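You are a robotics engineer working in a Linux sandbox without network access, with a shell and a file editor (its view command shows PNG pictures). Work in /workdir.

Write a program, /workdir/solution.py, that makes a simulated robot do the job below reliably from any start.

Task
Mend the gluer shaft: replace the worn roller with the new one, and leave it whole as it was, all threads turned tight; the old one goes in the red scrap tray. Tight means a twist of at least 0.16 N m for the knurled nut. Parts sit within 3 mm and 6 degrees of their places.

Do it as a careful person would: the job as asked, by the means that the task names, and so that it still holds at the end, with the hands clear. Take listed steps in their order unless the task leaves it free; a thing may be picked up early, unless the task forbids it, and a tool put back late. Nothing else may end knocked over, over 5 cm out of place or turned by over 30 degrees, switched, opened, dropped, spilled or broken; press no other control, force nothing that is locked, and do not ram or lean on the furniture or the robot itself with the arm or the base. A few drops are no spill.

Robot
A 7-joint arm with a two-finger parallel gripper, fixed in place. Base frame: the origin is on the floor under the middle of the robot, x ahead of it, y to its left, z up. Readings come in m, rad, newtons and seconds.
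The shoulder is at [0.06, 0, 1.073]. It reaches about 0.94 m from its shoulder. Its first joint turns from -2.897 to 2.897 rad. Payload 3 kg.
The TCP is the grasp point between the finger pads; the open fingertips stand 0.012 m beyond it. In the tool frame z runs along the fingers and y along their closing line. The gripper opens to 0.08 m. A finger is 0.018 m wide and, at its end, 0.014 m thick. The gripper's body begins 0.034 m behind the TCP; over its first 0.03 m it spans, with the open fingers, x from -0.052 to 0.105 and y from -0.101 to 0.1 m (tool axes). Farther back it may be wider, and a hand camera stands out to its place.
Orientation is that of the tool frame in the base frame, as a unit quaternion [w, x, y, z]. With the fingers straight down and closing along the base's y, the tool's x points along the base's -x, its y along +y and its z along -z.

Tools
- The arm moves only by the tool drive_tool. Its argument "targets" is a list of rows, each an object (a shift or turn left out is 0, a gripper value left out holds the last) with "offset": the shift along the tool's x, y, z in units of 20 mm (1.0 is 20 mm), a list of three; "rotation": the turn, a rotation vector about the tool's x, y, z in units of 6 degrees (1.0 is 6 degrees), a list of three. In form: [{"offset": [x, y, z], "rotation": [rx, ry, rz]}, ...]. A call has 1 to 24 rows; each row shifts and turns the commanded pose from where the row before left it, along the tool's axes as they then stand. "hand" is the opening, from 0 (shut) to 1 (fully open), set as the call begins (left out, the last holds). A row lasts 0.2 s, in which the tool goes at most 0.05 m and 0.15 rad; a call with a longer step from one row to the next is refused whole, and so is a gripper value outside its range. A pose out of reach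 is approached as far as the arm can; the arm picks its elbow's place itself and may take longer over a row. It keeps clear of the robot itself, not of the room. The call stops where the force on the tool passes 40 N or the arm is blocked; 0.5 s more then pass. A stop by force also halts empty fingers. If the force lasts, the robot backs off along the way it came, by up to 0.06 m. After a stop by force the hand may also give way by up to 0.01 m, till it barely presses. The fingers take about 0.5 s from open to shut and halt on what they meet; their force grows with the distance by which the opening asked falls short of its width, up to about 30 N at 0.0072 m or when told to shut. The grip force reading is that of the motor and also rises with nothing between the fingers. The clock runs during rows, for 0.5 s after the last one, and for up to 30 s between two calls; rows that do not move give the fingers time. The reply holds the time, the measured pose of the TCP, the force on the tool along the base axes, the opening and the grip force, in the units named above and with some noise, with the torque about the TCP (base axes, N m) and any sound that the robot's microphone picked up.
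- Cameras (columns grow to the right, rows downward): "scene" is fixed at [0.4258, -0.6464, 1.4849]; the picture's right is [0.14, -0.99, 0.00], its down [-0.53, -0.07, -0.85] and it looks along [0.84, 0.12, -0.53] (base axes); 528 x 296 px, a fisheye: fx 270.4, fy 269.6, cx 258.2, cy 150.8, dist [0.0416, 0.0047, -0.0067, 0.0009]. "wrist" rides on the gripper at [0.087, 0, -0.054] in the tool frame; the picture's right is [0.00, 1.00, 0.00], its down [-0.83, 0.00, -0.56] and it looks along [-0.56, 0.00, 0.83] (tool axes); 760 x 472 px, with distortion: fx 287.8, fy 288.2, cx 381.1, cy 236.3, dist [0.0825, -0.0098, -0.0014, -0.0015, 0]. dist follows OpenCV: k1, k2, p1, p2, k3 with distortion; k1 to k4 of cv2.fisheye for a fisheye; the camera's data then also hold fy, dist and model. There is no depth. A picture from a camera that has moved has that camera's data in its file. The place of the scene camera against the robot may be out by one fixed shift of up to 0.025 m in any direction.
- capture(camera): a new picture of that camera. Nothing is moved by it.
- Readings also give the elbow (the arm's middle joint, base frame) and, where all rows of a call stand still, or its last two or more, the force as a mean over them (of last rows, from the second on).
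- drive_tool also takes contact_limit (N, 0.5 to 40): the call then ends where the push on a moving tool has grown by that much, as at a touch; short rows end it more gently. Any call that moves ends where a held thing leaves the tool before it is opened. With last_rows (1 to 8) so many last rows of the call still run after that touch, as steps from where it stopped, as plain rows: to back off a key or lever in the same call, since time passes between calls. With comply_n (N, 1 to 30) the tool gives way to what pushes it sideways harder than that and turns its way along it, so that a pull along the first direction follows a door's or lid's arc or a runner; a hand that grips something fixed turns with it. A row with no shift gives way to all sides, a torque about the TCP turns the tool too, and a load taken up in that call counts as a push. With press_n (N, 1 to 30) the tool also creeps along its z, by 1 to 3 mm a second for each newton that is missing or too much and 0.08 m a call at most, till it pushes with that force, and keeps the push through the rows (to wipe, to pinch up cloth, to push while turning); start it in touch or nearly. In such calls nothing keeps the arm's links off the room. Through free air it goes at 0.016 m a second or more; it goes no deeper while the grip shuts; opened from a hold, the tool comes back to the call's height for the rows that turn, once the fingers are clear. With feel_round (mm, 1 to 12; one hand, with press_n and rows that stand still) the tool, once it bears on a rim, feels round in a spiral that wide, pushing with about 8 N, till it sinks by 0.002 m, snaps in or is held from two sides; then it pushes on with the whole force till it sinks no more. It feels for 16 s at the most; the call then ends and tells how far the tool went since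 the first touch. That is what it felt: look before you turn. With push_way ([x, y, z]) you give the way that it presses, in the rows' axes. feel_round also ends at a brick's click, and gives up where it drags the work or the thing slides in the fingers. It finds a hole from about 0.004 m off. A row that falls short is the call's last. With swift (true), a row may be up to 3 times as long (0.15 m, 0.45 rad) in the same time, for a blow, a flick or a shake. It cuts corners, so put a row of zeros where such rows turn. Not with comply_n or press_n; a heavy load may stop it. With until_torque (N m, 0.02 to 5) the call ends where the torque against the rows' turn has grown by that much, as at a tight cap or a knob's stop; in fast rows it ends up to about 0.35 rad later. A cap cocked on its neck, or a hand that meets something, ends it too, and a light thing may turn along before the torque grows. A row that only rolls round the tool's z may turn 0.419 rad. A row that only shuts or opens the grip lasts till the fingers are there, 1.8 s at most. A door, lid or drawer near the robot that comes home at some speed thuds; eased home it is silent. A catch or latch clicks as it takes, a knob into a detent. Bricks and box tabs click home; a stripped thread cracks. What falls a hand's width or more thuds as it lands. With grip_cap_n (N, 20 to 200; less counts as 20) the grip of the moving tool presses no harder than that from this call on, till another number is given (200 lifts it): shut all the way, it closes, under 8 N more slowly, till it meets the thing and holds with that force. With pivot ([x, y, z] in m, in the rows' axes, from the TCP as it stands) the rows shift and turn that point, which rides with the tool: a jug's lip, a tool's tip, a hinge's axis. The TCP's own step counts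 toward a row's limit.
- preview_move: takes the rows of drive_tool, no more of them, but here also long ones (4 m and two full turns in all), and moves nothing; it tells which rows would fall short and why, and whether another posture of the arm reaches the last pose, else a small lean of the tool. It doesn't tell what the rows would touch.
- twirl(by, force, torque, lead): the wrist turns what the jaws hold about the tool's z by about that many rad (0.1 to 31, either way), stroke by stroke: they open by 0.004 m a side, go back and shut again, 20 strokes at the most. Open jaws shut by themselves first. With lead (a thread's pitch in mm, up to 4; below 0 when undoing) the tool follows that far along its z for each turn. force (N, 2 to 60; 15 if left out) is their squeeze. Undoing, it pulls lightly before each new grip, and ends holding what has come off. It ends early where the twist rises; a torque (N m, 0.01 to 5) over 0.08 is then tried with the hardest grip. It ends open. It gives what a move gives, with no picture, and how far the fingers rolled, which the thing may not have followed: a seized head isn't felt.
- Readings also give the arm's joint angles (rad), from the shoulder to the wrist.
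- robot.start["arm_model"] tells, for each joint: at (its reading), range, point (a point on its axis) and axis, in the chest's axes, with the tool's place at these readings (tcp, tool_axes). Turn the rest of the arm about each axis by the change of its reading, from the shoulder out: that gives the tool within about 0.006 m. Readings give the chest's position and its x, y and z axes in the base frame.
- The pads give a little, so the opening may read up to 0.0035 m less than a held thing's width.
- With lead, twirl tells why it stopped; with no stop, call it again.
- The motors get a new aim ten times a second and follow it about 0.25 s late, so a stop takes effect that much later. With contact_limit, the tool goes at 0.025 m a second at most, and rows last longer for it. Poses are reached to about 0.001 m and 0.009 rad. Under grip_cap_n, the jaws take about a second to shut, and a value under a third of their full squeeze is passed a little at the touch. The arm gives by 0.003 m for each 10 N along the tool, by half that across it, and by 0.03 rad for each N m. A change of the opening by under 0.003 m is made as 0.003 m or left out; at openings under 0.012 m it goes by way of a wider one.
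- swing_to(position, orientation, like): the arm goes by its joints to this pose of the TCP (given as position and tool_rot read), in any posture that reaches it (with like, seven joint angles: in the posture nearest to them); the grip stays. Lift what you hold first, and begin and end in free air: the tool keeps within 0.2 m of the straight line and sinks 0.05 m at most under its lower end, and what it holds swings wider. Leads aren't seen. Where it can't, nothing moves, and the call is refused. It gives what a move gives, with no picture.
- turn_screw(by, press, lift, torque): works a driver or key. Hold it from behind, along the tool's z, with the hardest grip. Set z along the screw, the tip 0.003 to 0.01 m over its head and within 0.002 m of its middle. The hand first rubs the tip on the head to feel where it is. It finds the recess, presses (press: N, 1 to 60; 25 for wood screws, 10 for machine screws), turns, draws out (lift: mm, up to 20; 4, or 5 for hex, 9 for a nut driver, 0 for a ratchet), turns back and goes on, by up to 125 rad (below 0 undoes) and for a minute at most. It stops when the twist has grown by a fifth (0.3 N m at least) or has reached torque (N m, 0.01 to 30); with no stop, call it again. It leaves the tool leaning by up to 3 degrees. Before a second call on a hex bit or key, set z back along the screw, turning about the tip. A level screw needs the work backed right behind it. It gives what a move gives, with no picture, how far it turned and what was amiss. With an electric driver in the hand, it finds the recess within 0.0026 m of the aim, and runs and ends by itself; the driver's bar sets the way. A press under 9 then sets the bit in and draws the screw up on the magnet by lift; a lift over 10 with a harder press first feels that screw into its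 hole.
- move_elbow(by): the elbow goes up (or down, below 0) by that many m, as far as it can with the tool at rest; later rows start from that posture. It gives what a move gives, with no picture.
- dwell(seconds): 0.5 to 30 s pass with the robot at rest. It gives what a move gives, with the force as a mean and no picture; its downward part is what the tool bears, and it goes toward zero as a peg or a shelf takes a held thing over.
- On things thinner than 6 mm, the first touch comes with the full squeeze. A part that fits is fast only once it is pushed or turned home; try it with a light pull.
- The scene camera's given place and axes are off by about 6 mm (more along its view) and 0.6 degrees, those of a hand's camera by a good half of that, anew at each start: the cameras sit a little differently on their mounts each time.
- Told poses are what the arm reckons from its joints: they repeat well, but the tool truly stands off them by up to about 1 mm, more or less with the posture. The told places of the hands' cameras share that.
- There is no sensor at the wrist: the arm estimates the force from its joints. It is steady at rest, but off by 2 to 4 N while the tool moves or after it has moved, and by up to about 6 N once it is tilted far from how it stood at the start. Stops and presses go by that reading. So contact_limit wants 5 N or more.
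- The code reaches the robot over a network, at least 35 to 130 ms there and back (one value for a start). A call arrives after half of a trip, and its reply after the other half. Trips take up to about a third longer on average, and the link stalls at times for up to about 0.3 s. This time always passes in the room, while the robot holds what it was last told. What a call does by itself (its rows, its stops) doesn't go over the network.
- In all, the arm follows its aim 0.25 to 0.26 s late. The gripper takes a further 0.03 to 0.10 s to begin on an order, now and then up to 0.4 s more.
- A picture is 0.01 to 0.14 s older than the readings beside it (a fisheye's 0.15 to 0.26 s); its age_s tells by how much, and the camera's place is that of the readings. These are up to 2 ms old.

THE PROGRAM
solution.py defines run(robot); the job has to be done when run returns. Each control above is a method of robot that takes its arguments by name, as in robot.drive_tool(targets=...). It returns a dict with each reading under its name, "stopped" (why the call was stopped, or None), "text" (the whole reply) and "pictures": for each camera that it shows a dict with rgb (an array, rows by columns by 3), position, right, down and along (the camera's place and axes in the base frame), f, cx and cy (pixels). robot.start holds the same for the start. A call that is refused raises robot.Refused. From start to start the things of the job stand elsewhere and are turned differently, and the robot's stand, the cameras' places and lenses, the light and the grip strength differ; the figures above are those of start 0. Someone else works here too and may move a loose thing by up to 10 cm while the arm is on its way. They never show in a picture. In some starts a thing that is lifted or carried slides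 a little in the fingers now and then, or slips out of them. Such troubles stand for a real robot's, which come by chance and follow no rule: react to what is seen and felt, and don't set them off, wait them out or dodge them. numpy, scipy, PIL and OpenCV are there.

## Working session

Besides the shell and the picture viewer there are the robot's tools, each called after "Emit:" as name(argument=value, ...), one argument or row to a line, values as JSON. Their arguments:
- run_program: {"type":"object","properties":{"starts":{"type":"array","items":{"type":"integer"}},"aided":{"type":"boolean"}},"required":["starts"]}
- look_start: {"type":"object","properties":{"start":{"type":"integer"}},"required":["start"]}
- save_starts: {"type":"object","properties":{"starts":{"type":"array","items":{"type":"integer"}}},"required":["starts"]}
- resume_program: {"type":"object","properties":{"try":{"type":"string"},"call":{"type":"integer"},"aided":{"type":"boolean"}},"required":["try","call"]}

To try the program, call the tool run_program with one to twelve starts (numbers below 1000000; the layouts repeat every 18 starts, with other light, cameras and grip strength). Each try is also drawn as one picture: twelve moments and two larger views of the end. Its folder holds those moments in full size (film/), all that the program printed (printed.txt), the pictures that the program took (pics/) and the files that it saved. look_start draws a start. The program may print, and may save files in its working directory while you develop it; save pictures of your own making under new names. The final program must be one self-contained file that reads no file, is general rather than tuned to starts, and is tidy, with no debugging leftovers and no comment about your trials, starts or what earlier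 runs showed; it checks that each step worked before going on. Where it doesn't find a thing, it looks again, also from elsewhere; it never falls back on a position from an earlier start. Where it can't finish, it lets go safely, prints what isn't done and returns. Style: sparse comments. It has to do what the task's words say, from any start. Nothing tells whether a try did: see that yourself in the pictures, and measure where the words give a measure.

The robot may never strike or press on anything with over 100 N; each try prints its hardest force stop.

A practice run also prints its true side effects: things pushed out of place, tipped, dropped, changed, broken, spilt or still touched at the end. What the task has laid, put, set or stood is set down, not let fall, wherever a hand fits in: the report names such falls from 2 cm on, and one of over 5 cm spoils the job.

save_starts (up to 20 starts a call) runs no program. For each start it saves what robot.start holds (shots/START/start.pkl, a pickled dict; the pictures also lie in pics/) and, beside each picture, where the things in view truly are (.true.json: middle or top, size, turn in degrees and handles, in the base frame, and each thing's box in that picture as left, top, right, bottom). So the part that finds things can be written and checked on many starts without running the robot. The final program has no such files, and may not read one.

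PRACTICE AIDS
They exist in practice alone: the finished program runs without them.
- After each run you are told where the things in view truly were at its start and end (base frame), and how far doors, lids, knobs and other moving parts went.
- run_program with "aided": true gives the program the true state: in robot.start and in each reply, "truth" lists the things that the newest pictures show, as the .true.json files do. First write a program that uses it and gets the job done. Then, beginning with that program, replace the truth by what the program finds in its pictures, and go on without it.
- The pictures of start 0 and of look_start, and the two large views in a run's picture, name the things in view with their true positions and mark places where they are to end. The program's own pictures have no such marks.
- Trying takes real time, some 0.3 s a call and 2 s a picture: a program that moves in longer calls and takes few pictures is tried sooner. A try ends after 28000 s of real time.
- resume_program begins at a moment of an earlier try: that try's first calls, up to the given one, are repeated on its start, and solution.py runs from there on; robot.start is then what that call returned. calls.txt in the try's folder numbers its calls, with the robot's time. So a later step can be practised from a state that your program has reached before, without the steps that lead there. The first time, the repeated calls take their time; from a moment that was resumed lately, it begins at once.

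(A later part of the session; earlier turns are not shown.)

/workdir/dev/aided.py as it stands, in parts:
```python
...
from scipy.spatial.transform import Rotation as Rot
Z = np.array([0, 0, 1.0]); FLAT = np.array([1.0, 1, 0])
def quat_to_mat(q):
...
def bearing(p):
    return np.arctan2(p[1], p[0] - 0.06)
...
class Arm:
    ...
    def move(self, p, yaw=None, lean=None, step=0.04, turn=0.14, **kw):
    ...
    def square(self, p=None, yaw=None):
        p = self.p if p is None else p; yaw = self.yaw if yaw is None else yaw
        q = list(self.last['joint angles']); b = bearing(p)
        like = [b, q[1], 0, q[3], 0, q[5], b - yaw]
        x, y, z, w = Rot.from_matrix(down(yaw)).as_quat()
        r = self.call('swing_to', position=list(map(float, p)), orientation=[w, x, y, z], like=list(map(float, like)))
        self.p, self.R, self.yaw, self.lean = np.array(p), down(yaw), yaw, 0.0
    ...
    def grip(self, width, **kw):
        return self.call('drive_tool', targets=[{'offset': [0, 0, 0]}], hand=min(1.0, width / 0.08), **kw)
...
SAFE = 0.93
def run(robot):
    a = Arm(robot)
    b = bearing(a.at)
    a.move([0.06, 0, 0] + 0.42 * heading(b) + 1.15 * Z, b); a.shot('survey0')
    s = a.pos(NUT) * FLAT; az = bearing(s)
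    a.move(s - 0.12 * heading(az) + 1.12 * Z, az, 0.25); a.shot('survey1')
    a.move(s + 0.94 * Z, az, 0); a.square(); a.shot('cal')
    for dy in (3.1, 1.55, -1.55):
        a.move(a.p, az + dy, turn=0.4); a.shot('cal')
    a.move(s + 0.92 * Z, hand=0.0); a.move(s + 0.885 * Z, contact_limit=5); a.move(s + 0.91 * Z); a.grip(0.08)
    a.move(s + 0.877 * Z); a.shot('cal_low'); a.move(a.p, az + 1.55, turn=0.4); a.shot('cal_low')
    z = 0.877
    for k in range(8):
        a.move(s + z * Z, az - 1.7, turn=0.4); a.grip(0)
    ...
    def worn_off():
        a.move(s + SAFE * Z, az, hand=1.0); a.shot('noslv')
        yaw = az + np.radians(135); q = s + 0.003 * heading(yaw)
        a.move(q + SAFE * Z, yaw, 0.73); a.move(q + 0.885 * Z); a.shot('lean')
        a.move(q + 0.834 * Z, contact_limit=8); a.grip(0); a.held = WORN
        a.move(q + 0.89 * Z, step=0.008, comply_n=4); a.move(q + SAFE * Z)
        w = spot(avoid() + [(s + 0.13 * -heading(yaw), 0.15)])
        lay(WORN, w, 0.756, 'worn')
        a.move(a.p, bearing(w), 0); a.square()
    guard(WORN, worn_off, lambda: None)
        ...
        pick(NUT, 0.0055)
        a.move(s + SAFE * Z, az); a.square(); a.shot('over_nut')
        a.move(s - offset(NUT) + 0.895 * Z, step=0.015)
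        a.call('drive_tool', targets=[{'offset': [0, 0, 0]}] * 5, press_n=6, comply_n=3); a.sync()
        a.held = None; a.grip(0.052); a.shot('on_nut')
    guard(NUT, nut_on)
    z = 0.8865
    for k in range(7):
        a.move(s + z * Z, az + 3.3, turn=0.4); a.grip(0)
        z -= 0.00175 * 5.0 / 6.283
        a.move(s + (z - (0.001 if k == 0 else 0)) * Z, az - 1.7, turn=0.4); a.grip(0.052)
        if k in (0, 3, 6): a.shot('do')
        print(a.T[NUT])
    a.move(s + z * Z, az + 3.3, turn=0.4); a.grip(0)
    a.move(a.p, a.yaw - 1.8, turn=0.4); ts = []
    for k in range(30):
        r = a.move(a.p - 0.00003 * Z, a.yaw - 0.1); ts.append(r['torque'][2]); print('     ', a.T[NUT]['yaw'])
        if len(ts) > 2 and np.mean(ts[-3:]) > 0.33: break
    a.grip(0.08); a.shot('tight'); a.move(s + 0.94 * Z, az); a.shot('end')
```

Emit:
run_program(
  starts=[4,7,9],
  aided=true,
)

```text
start 4: the program ran to its end; ended at 303 s after 220 calls; force stops 0; side effects: none; picture: runs/013_start4/film.png
truly, at the start (base frame, m): belt roller middle [0.0, 0.575, 0.793], turned 0.0 degrees; new roller middle [0.023, 0.492, 0.751], turned 96.0 degrees; long spacer sleeve middle [0.0, 0.575, 0.853], turned 0.0 degrees; knurled nut middle [0.0, 0.575, 0.874], turned 0.0 degrees; worn roller middle [0.0, 0.575, 0.829], turned 0.0 degrees; red scrap tray top [0.155, 0.551, 0.744], turned -114.0 degrees; scrap tray middle [0.155, 0.551, 0.752], turned -114.0 degrees
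truly, at the end (base frame, m): belt roller middle [0.0, 0.575, 0.793], turned 0.0 degrees; new roller middle [0.0, 0.575, 0.829], turned 60.0 degrees; long spacer sleeve middle [0.0, 0.575, 0.853], turned -15.0 degrees; knurled nut middle [0.0, 0.575, 0.874], turned 117.0 degrees; worn roller middle [0.155, 0.552, 0.755], turned 36.0 degrees; red scrap tray top [0.155, 0.552, 0.744], turned -114.0 degrees; scrap tray middle [0.155, 0.552, 0.752], turned -114.0 degrees; leaflet middle [-0.06, 0.805, 0.873], turned -15.0 degrees
.607  []
  274.8 drive p=[0.0002, 0.575, 0.8763] F=[0.2, 0.3, 1.1] Tz=-0.08 w=0.0394 g=44.1 q3=-0.208  []
  275.8 drive p=[0.0002, 0.5749, 0.8762] F=[0.7, 0.1, 0.1] Tz=-0.07 w=0.0523 g=0.1 q3=-0.208  []
{'name': 'knurled nut', 'centre': [0.0, 0.575, 0.876], 'size': [0.04, 0.04, 0.014], 'yaw': -163.0, 'tilt': 0, 'foot_top_z': [0.869, 0.883]}
  279.0 drive p=[-0.0002, 0.5748, 0.8758] F=[0.4, -0.4, -1.2] Tz=-0.02 w=0.0523 g=0.1 q3=0.604  []
  280.0 drive p=[0.0001, 0.575, 0.8757] F=[0.4, -0.4, -0.9] Tz=0.05 w=0.0402 g=43.8 q3=0.602  []
  283.2 drive p=[0.0007, 0.5751, 0.8746] F=[-1.2, -0.7, -0.6] Tz=-0.12 w=0.0402 g=43.9 q3=-0.23  []
  284.2 drive p=[0.0007, 0.5751, 0.8746] F=[-1.2, -0.4, -0.7] Tz=-0.09 w=0.0519 g=0.1 q3=-0.229  []
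SHOT 45 do
{'name': 'knurled nut', 'centre': [0.0, 0.575, 0.875], 'size': [0.04, 0.04, 0.014], 'yaw': -90.0, 'tilt': 0, 'foot_top_z': [0.868, 0.882]}
  287.5 drive p=[0.0009, 0.5749, 0.8748] F=[-0.1, 0.6, -2.1] Tz=-0.04 w=0.0519 g=0.1 q3=0.604  []
  288.5 drive p=[0.0005, 0.575, 0.8749] F=[0.2, 0.9, -2.1] Tz=-0.03 w=0.0386 g=43.8 q3=0.604  []
  290.1 drive p=[0.0005, 0.5751, 0.8744] F=[-0.3, 0.6, -1.1] Tz=-0.05 w=0.0386 g=44.5 q3=0.297  []
  290.9 drive p=[0.0005, 0.5751, 0.8744] F=[0.6, 0.4, -0.8] Tz=0.04 w=0.0386 g=44.1 q3=0.283  []
      161.0
  291.7 drive p=[0.0005, 0.5751, 0.8744] F=[0.1, 0.3, -0.8] Tz=0.02 w=0.0386 g=43.8 q3=0.271  []
      156.0
  292.5 drive p=[0.0005, 0.5751, 0.8743] F=[-0.1, 1.2, -0.7] Tz=0.04 w=0.0386 g=44.0 q3=0.255  []
      150.0
  293.3 drive p=[0.0005, 0.5751, 0.8743] F=[0.0, 0.8, -1.1] Tz=-0.04 w=0.0386 g=44.3 q3=0.243  []
      144.0
  294.1 drive p=[0.0005, 0.5751, 0.8743] F=[0.1, 0.5, -1.1] Tz=-0.02 w=0.0386 g=43.8 q3=0.229  []
      139.0
  294.9 drive p=[0.0005, 0.5751, 0.8742] F=[-0.1, -0.1, -1.8] Tz=0.09 w=0.0386 g=43.7 q3=0.215  []
      133.0
  296.5 drive p=[0.0005, 0.5751, 0.8742] F=[-0.1, 0.2, -1.5] Tz=0.23 w=0.0386 g=44.2 q3=0.202  []
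      128.0
  298.1 drive p=[0.0005, 0.5751, 0.8742] F=[-0.5, 0.4, -1.3] Tz=0.18 w=0.0386 g=44.0 q3=0.188  []
      122.0
  298.9 drive p=[0.0005, 0.5751, 0.8742] F=[-0.9, 0.4, -3.6] Tz=0.55 w=0.0386 g=43.9 q3=0.176  []
      117.0
  299.7 drive p=[0.0006, 0.575, 0.8743] F=[1.3, -2.0, -1.0] Tz=1.14 w=0.0394 g=43.8 q3=0.166  []
      117.0
  301.4 drive p=[0.0007, 0.574, 0.8742] F=[0.2, 0.7, -0.4] Tz=0.07 w=0.0792 g=0.1 q3=0.162  []
SHOT 46 tight
  303.1 drive p=[-0.0001, 0.5747, 0.9385] F=[-1.0, 0.1, -1.3] Tz=0.07 w=0.0792 g=0.0 q3=0.117  []
SHOT 47 end

start 7: the program crashed; ended at 123 s after 85 calls; force stops 0; side effects: none; picture: runs/013_start7/film.png
truly, at the start (base frame, m): shaft collar middle [0.583, 0.583, 0.776], turned -45.0 degrees; belt roller middle [0.583, 0.583, 0.793], turned -45.0 degrees; short spacer sleeve middle [0.583, 0.583, 0.811], turned -45.0 degrees; new roller middle [0.555, 0.485, 0.751], turned -30.0 degrees; long spacer sleeve middle [0.583, 0.583, 0.853], turned -45.0 degrees; knurled nut middle [0.583, 0.583, 0.874], turned -45.0 degrees; worn roller middle [0.583, 0.583, 0.829], turned -45.0 degrees; red scrap tray top [0.677, 0.41, 0.744], turned -6.0 degrees
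truly, at the end (base frame, m): belt roller middle [0.583, 0.583, 0.793], turned -45.0 degrees; new roller middle [0.555, 0.485, 0.751], turned -30.0 degrees; long spacer sleeve middle [0.419, 0.488, 0.753], turned -45.0 degrees; knurled nut middle [0.426, 0.611, 0.747], turned 91.0 degrees; worn roller middle [0.583, 0.583, 0.829], turned -45.0 degrees; red scrap tray top [0.677, 0.41, 0.744], turned -6.0 degrees; scrap tray middle [0.677, 0.41, 0.752], turned -6.0 degrees; leaflet middle [0.757, 0.79, 0.873], turned -48.0 degrees
.6, 4.0], -45.0, 0) []
  112.9 drive p=[0.4188, 0.4881, 0.93] F=[0.2, 0.0, -0.1] Tz=0.09 w=0.0319 g=27.9 q3=0.199 ([-0.1, -0.2, 4.0], -45.0, 0) []
SHOT 16 held_slv
  114.4 drive p=[0.4183, 0.4881, 0.7873] F=[1.2, -0.5, 1.2] Tz=-0.08 w=0.0319 g=28.0 q3=0.154 ([0.3, 0.2, 4.3], -45.0, 0) []
SHOT 17 low_slv
  116.7 drive p=[0.4189, 0.4879, 0.7571] F=[0.1, -0.2, 0.6] Tz=0.1 w=0.0319 g=28.5 q3=0.14 ([-0.2, -0.0, 4.1], -45.0, 0) []
  117.8 drive p=[0.4189, 0.4879, 0.7571] F=[0.1, -0.3, 0.5] Tz=0.12 w=0.0801 g=0.0 q3=0.14  []
  118.8 drive p=[0.4174, 0.4878, 0.8299] F=[1.0, -0.1, -0.6] Tz=0.16 w=0.0801 g=0.0 q3=0.175  []
SHOT 18 laid_slv
  120.0 drive p=[0.4169, 0.4874, 0.9295] F=[0.3, -0.2, -1.2] Tz=-0.02 w=0.0801 g=0.0 q3=0.216  []
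  121.6 drive p=[0.5821, 0.5821, 0.9307] F=[0.1, -0.5, -0.6] Tz=0.07 w=0.0801 g=0.0 q3=0.164  []
SHOT 19 noslv
  123.0 drive p=[0.5807, 0.5809, 0.9294] F=[0.0, -1.0, -0.7] Tz=-0.03 w=0.0801 g=0.1 q3=0.176  ['out of reach, approached as far as the arm can: row 4 (row 4: the arm is stretched; short by 0.002 m and 0.14 rad)']
time: 123.0
position: [0.5807, 0.5809, 0.9294]
tool_rot: [-0.049, -0.576, 0.815, -0.033]
ft_force: [0.0, -1.0, -0.7]
torque: [-0.01, -0.07, -0.03]
grip_width: 0.0801
grip_force: 0.1
joint angles: [0.806, 1.234, 0.176, 0.44, -0.206, 1.588, -0.349]
elbow: [0.2749, 0.2441, 1.1009]
out of reach, approached as far as the arm can: row 4 (row 4: the arm is stretched; short by 0.002 m and 0.14 rad)
joints allow a turn about the tool's z of: [2.443, -3.316]
chest position: [0.0001, -0.0002, 1.073]
chest axes: [[1.0, 0.0, 0.0], [0.0, 1.0, 0.0], [0.0, 0.0, 1.0]]
Traceback (most recent call last):
  File "solution.py", line 165, in run
    guard(WORN, worn_off, lambda: None)
    ~~~~~^^^^^^^^^^^^^^^^^^^^^^^^^^^^^^
  File "solution.py", line 142, in guard
    return (first if k == 0 else again or first)()
           ~~~~~~~~~~~~~~~~~~~~~~~~~~~~~~~~~~~~~^^
  File "solution.py", line 159, in worn_off
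    a.move(q + SAFE * Z, yaw, 0.73); a.move(q + 0.885 * Z); a.shot('lean')
    ~~~~~~^^^^^^^^^^^^^^^^^^^^^^^^^
  File "solution.py", line 69, in move
    print(r['text']); raise RuntimeError(err)
                      ^^^^^^^^^^^^^^^^^^^^^^^
RuntimeError: (np.float64(0.0021442297921623822), np.float64(2.027536753649788))

start 9: the program ran to its end; ended at 291 s after 222 calls; force stops 0; side effects: none; picture: runs/013_start9/film.png
truly, at the start (base frame, m): shaft collar middle [0.625, 0.25, 0.776], turned -90.0 degrees; belt roller middle [0.625, 0.25, 0.793], turned -90.0 degrees; short spacer sleeve middle [0.625, 0.25, 0.811], turned -90.0 degrees; new roller middle [0.6, -0.032, 0.751], turned -168.0 degrees; long spacer sleeve middle [0.625, 0.25, 0.853], turned -90.0 degrees; knurled nut middle [0.625, 0.25, 0.874], turned -90.0 degrees; worn roller middle [0.625, 0.25, 0.829], turned -90.0 degrees; red scrap tray top [0.516, 0.163, 0.744], turned -165.0 degrees
truly, at the end (base frame, m): shaft collar middle [0.625, 0.25, 0.776], turned -90.0 degrees; belt roller middle [0.625, 0.25, 0.793], turned -90.0 degrees; short spacer sleeve middle [0.625, 0.25, 0.811], turned -90.0 degrees; new roller middle [0.625, 0.25, 0.829], turned -150.0 degrees; long spacer sleeve middle [0.625, 0.25, 0.853], turned -105.0 degrees; knurled nut middle [0.625, 0.25, 0.874], turned 29.0 degrees; worn roller middle [0.516, 0.163, 0.755], turned 9.0 degrees; red scrap tray top [0.516, 0.163, 0.744], turned -165.0 degrees; scrap tray middle [0.516, 0.163, 0.752], turned -165.0 degrees; leaflet middle [0.885, 0.285, 0.873], turned -73.0 degrees
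0.03 w=0.0522 g=0.1 q3=-0.291  []
{'name': 'knurled nut', 'centre': [0.625, 0.25, 0.876], 'size': [0.04, 0.04, 0.014], 'yaw': 113.0, 'tilt': 0, 'foot_top_z': [0.869, 0.883]}
  268.4 drive p=[0.625, 0.2492, 0.8787] F=[0.3, 0.3, 0.0] Tz=-0.11 w=0.0522 g=0.0 q3=0.574  []
  269.8 drive p=[0.6249, 0.2496, 0.8787] F=[0.5, 0.0, 0.5] Tz=0.02 w=0.039 g=43.3 q3=0.572  []
  273.0 drive p=[0.6255, 0.2495, 0.8774] F=[1.4, 0.0, 0.9] Tz=-0.09 w=0.039 g=43.1 q3=-0.291  []
  273.9 drive p=[0.6255, 0.2495, 0.8775] F=[1.1, -0.8, 1.0] Tz=0.04 w=0.0522 g=0.1 q3=-0.291  []
SHOT 45 do
{'name': 'knurled nut', 'centre': [0.625, 0.25, 0.875], 'size': [0.04, 0.04, 0.014], 'yaw': -173.0, 'tilt': 0, 'foot_top_z': [0.868, 0.882]}
  277.1 drive p=[0.6251, 0.2494, 0.8784] F=[0.5, -0.5, 0.8] Tz=-0.1 w=0.0522 g=0.0 q3=0.579  []
  278.1 drive p=[0.6248, 0.2497, 0.8783] F=[0.3, 0.2, 0.9] Tz=-0.08 w=0.0394 g=43.1 q3=0.579  []
  279.6 drive p=[0.625, 0.2508, 0.8776] F=[1.5, 3.6, 0.1] Tz=-0.01 w=0.0394 g=43.5 q3=0.274  []
  280.4 drive p=[0.6251, 0.2508, 0.8776] F=[0.6, 3.5, 0.7] Tz=-0.05 w=0.0394 g=43.0 q3=0.258  []
      77.0
  281.1 drive p=[0.6252, 0.2508, 0.8775] F=[0.4, 3.1, 0.1] Tz=-0.15 w=0.0394 g=43.3 q3=0.241  []
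      72.0
  281.9 drive p=[0.6252, 0.2508, 0.8775] F=[0.0, 2.9, 0.3] Tz=0.05 w=0.0394 g=42.8 q3=0.225  []
      66.0
  282.6 drive p=[0.6253, 0.2508, 0.8775] F=[0.0, 4.2, 1.0] Tz=-0.01 w=0.0394 g=42.8 q3=0.178  []
      60.0
  283.3 drive p=[0.6254, 0.2508, 0.8775] F=[1.8, 3.0, 1.1] Tz=0.01 w=0.0394 g=42.9 q3=0.161  []
      55.0
  284.1 drive p=[0.6254, 0.2508, 0.8774] F=[3.9, 4.4, 1.5] Tz=0.01 w=0.0394 g=43.0 q3=0.145  []
      49.0
  284.8 drive p=[0.6255, 0.2507, 0.8774] F=[3.8, 3.2, 1.1] Tz=0.15 w=0.0394 g=43.0 q3=0.129  []
      43.0
  285.6 drive p=[0.6255, 0.2507, 0.8774] F=[3.7, 4.2, 0.1] Tz=0.29 w=0.0394 g=43.1 q3=0.113  []
      38.0
  286.3 drive p=[0.6255, 0.2504, 0.8774] F=[3.3, 3.0, -0.3] Tz=0.3 w=0.0394 g=42.9 q3=0.096  []
      32.0
  287.1 drive p=[0.625, 0.2499, 0.8775] F=[-1.1, 1.0, 0.9] Tz=0.34 w=0.0394 g=42.5 q3=0.08  []
      29.0
  287.8 drive p=[0.6248, 0.2498, 0.8775] F=[0.8, 0.3, 0.3] Tz=-0.01 w=0.0387 g=43.4 q3=0.063  []
      29.0
  288.6 drive p=[0.6248, 0.2498, 0.8775] F=[1.6, -0.4, 1.2] Tz=0.84 w=0.0387 g=43.4 q3=0.051  []
      29.0
  289.5 drive p=[0.6249, 0.2497, 0.8775] F=[1.0, -0.6, 0.9] Tz=0.02 w=0.08 g=0.1 q3=0.045  []
SHOT 46 tight
  290.7 drive p=[0.6243, 0.2495, 0.941] F=[0.1, -0.9, 0.2] Tz=0.08 w=0.08 g=0.0 q3=0.003  []
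SHOT 47 end
```

```bash
cd /workdir; grep -h "MOVED\|LOST" runs/013_*/printed.txt; python3 - <<'EOF'
s=open('dev/aided.py').read()
s=s.replace("Z = np.array([0, 0, 1.0]);","LOG = open('log.txt', 'w', buffering=1)\nsay = print\ndef print(*a):\n    say(*a, file=LOG)\n    if str(a[0]).startswith(('MOVED', 'LOST')): say(*a)\nZ = np.array([0, 0, 1.0]);",1)
s=s.replace("a.move(q + SAFE * Z, yaw, 0.73);","a.move(q + SAFE * Z, yaw, turn=0.14); a.move(q + SAFE * Z, yaw, 0.73);")
s=s.replace("a.move(a.p, bearing(w), 0); a.square()","a.move(a.p, lean=0); a.move(a.p, bearing(w)); a.square()")
s=s.replace("    b = bearing(a.at)\n","    b = bearing(a.at)\n    r = robot.preview_move(targets=[{'offset': [-10, 0, 0]}, {'offset': [-20, 0, 0]}, {'rotation': [0, 0, 25]}]); print({k: v for k, v in r.items() if k != 'truth'})\n    r = robot.preview_move(targets=[{'offset': [-1, 0, 0]}]); print({k: v for k, v in r.items() if k != 'truth'})\n",1)
s=s.replace("a.move(s + z * Z, az + 3.3, turn=0.4); a.grip(0)\n    a.move(a.p, a.yaw - 1.8","a.move(s + z * Z, az + 3.3, turn=0.4); a.grip(0, grip_cap_n=20)\n    a.move(a.p, a.yaw - 1.8")
s=s.replace("np.mean(ts[-3:]) > 0.33: break","np.mean(ts[-6:-3] or [0]) > 0.25: break")
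open('dev/aided.py','w').write(s)
EOF
cp dev/aided.py solution.py
```

```text
(no output)
```

Emit:
run_program(
  starts=[19,21,24,28,29,31,32,34],
  aided=true,
)

```text
start 19: the program ran to its end; ended at 308 s after 237 calls; force stops 1, the hardest at 40 N; side effects: none; picture: runs/014_start19/film.png
truly, at the start (base frame, m): belt roller middle [0.3, 0.575, 0.793], turned 0.0 degrees; new roller middle [0.49, 0.444, 0.751], turned -101.0 degrees; long spacer sleeve middle [0.3, 0.575, 0.853], turned 0.0 degrees; knurled nut middle [0.3, 0.575, 0.874], turned 0.0 degrees; worn roller middle [0.3, 0.575, 0.829], turned 0.0 degrees; red scrap tray top [0.482, 0.631, 0.744], turned 120.0 degrees; scrap tray middle [0.482, 0.631, 0.752], turned 120.0 degrees
truly, at the end (base frame, m): belt roller middle [0.3, 0.575, 0.793], turned 0.0 degrees; new roller middle [0.3, 0.575, 0.829], turned -60.0 degrees; long spacer sleeve middle [0.301, 0.575, 0.853], turned -8.0 degrees; knurled nut middle [0.3, 0.575, 0.874], turned 118.0 degrees; worn roller middle [0.482, 0.631, 0.755], turned -30.0 degrees; red scrap tray top [0.482, 0.631, 0.744], turned 120.0 degrees; scrap tray middle [0.482, 0.631, 0.752], turned 120.0 degrees; leaflet middle [0.38, 0.854, 0.873], turned 2.0 degrees
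LOST new roller

start 21: the program ran to its end; ended at 292 s after 222 calls; force stops 0; side effects: none; picture: runs/014_start21/film.png
truly, at the start (base frame, m): shaft collar middle [0.725, 0.0, 0.776], turned -90.0 degrees; belt roller middle [0.725, 0.0, 0.793], turned -90.0 degrees; short spacer sleeve middle [0.725, 0.0, 0.811], turned -90.0 degrees; new roller middle [0.578, -0.173, 0.751], turned 67.0 degrees; long spacer sleeve middle [0.725, 0.0, 0.853], turned -90.0 degrees; knurled nut middle [0.725, 0.0, 0.874], turned -90.0 degrees; worn roller middle [0.725, 0.0, 0.829], turned -90.0 degrees; red scrap tray top [0.779, -0.155, 0.744], turned 102.0 degrees
truly, at the end (base frame, m): shaft collar middle [0.725, 0.0, 0.776], turned -90.0 degrees; belt roller middle [0.725, 0.0, 0.793], turned -90.0 degrees; short spacer sleeve middle [0.725, 0.0, 0.811], turned -90.0 degrees; new roller middle [0.725, 0.0, 0.829], turned 90.0 degrees; long spacer sleeve middle [0.725, 0.0, 0.853], turned -104.0 degrees; knurled nut middle [0.725, 0.0, 0.874], turned 36.0 degrees; worn roller middle [0.779, -0.155, 0.755], turned -78.0 degrees; red scrap tray top [0.78, -0.155, 0.744], turned 102.0 degrees; scrap tray middle [0.78, -0.155, 0.752], turned 102.0 degrees; leaflet middle [0.993, -0.003, 0.873], turned -94.0 degrees

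start 24: the program ran to its end; ended at 318 s after 249 calls; force stops 0; side effects: none; picture: runs/014_start24/film.png
truly, at the start (base frame, m): shaft collar middle [0.477, 0.548, 0.776], turned -45.0 degrees; belt roller middle [0.477, 0.548, 0.793], turned -45.0 degrees; new roller middle [0.584, 0.375, 0.751], turned -58.0 degrees; long spacer sleeve middle [0.477, 0.548, 0.853], turned -45.0 degrees; knurled nut middle [0.477, 0.548, 0.874], turned -45.0 degrees; worn roller middle [0.477, 0.548, 0.829], turned -45.0 degrees; red scrap tray top [0.664, 0.481, 0.744], turned -45.0 degrees
truly, at the end (base frame, m): belt roller middle [0.477, 0.548, 0.793], turned -45.0 degrees; new roller middle [0.477, 0.548, 0.829], turned -45.0 degrees; long spacer sleeve middle [0.477, 0.548, 0.853], turned -53.0 degrees; knurled nut middle [0.477, 0.548, 0.874], turned 57.0 degrees; worn roller middle [0.665, 0.481, 0.755], turned -57.0 degrees; red scrap tray top [0.665, 0.482, 0.744], turned -45.0 degrees; scrap tray middle [0.665, 0.482, 0.752], turned -45.0 degrees; leaflet middle [0.763, 0.777, 0.873], turned -38.0 degrees
MOVED late worn roller [0.402 0.409 0.751] [0.344 0.42  0.751]

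start 28: the program ran to its end; ended at 304 s after 238 calls; force stops 0; side effects: none; picture: runs/014_start28/film.png
truly, at the start (base frame, m): shaft collar middle [0.406, 0.548, 0.776], turned -45.0 degrees; belt roller middle [0.406, 0.548, 0.793], turned -45.0 degrees; short spacer sleeve middle [0.406, 0.548, 0.811], turned -45.0 degrees; new roller middle [0.575, 0.588, 0.751], turned 100.0 degrees; long spacer sleeve middle [0.406, 0.548, 0.853], turned -45.0 degrees; knurled nut middle [0.406, 0.548, 0.874], turned -45.0 degrees; worn roller middle [0.406, 0.548, 0.829], turned -45.0 degrees; red scrap tray top [0.544, 0.349, 0.744], turned -41.0 degrees; scrap tray middle [0.544, 0.349, 0.752], turned -41.0 degrees
truly, at the end (base frame, m): belt roller middle [0.406, 0.548, 0.793], turned -45.0 degrees; new roller middle [0.406, 0.548, 0.829], turned 136.0 degrees; long spacer sleeve middle [0.407, 0.548, 0.853], turned -58.0 degrees; knurled nut middle [0.406, 0.548, 0.874], turned 58.0 degrees; worn roller middle [0.544, 0.349, 0.755], turned -59.0 degrees; red scrap tray top [0.544, 0.35, 0.744], turned -41.0 degrees; scrap tray middle [0.544, 0.35, 0.752], turned -41.0 degrees; leaflet middle [0.616, 0.811, 0.873], turned -44.0 degrees
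LOST long spacer sleeve

start 29: the program ran to its end; ended at 302 s after 223 calls; force stops 0; side effects: none; picture: runs/014_start29/film.png
truly, at the start (base frame, m): shaft collar middle [0.477, 0.477, 0.776], turned -45.0 degrees; belt roller middle [0.477, 0.477, 0.793], turned -45.0 degrees; short spacer sleeve middle [0.477, 0.477, 0.811], turned -45.0 degrees; new roller middle [0.343, 0.436, 0.751], turned -72.0 degrees; long spacer sleeve middle [0.477, 0.477, 0.853], turned -45.0 degrees; knurled nut middle [0.477, 0.477, 0.874], turned -45.0 degrees; worn roller middle [0.477, 0.477, 0.829], turned -45.0 degrees; red scrap tray top [0.626, 0.368, 0.744], turned -155.0 degrees
truly, at the end (base frame, m): belt roller middle [0.477, 0.477, 0.793], turned -45.0 degrees; new roller middle [0.477, 0.477, 0.829], turned -45.0 degrees; long spacer sleeve middle [0.477, 0.477, 0.853], turned -41.0 degrees; knurled nut middle [0.477, 0.477, 0.874], turned 73.0 degrees; worn roller middle [0.626, 0.368, 0.755], turned 1.0 degrees; red scrap tray top [0.626, 0.369, 0.744], turned -155.0 degrees; scrap tray middle [0.626, 0.369, 0.752], turned -155.0 degrees; leaflet middle [0.752, 0.646, 0.873], turned -38.0 degrees

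start 31: the program ran to its end; ended at 309 s after 227 calls; force stops 0; side effects: none; picture: runs/014_start31/film.png
truly, at the start (base frame, m): shaft collar middle [0.725, 0.0, 0.776], turned -90.0 degrees; belt roller middle [0.725, 0.0, 0.793], turned -90.0 degrees; short spacer sleeve middle [0.725, 0.0, 0.811], turned -90.0 degrees; new roller middle [0.614, -0.088, 0.751], turned -39.0 degrees; long spacer sleeve middle [0.725, 0.0, 0.853], turned -90.0 degrees; knurled nut middle [0.725, 0.0, 0.874], turned -90.0 degrees; worn roller middle [0.725, 0.0, 0.829], turned -90.0 degrees; red scrap tray top [0.81, -0.18, 0.744], turned -90.0 degrees
truly, at the end (base frame, m): belt roller middle [0.725, 0.0, 0.793], turned -90.0 degrees; new roller middle [0.725, 0.0, 0.829], turned -90.0 degrees; long spacer sleeve middle [0.725, 0.0, 0.853], turned -103.0 degrees; knurled nut middle [0.725, 0.0, 0.874], turned 28.0 degrees; worn roller middle [0.811, -0.18, 0.755], turned -94.0 degrees; red scrap tray top [0.811, -0.18, 0.744], turned -90.0 degrees; scrap tray middle [0.811, -0.18, 0.752], turned -90.0 degrees; leaflet middle [1.078, -0.12, 0.873], turned -96.0 degrees
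LOST long spacer sleeve

start 32: the program ran to its end; ended at 296 s after 231 calls; force stops 0; side effects: none; picture: runs/014_start32/film.png
truly, at the start (base frame, m): shaft collar middle [0.675, 0.4, 0.776], turned -90.0 degrees; belt roller middle [0.675, 0.4, 0.793], turned -90.0 degrees; short spacer sleeve middle [0.675, 0.4, 0.811], turned -90.0 degrees; new roller middle [0.611, 0.221, 0.751], turned 143.0 degrees; long spacer sleeve middle [0.675, 0.4, 0.853], turned -90.0 degrees; knurled nut middle [0.675, 0.4, 0.874], turned -90.0 degrees; worn roller middle [0.675, 0.4, 0.829], turned -90.0 degrees; red scrap tray top [0.76, 0.22, 0.744], turned -90.0 degrees
truly, at the end (base frame, m): belt roller middle [0.675, 0.4, 0.793], turned -90.0 degrees; new roller middle [0.675, 0.4, 0.829], turned 150.0 degrees; long spacer sleeve middle [0.676, 0.4, 0.853], turned -97.0 degrees; knurled nut middle [0.675, 0.4, 0.874], turned 32.0 degrees; worn roller middle [0.761, 0.22, 0.755], turned -121.0 degrees; red scrap tray top [0.761, 0.22, 0.744], turned -90.0 degrees; leaflet middle [0.851, 0.531, 0.873], turned -85.0 degrees; scrap tray middle [0.761, 0.22, 0.752], turned -90.0 degrees

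start 34: the program ran to its end; ended at 335 s after 253 calls; force stops 0; side effects: none; picture: runs/014_start34/film.png
truly, at the start (base frame, m): shaft collar middle [0.194, 0.69, 0.776], turned -45.0 degrees; belt roller middle [0.194, 0.69, 0.793], turned -45.0 degrees; short spacer sleeve middle [0.194, 0.69, 0.811], turned -45.0 degrees; new roller middle [0.283, 0.622, 0.751], turned 31.0 degrees; long spacer sleeve middle [0.194, 0.69, 0.853], turned -45.0 degrees; knurled nut middle [0.194, 0.69, 0.874], turned -45.0 degrees; worn roller middle [0.194, 0.69, 0.829], turned -45.0 degrees; red scrap tray top [0.324, 0.48, 0.744], turned 47.0 degrees
truly, at the end (base frame, m): belt roller middle [0.194, 0.69, 0.793], turned -45.0 degrees; new roller middle [0.194, 0.69, 0.829], turned -45.0 degrees; long spacer sleeve middle [0.194, 0.69, 0.853], turned -169.0 degrees; knurled nut middle [0.194, 0.69, 0.874], turned 60.0 degrees; worn roller middle [0.325, 0.48, 0.755], turned 12.0 degrees; red scrap tray top [0.325, 0.481, 0.744], turned 47.0 degrees; leaflet middle [0.366, 0.869, 0.873], turned -32.0 degrees; scrap tray middle [0.325, 0.481, 0.752], turned 47.0 degrees
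LOST long spacer sleeve
LOST long spacer sleeve
```

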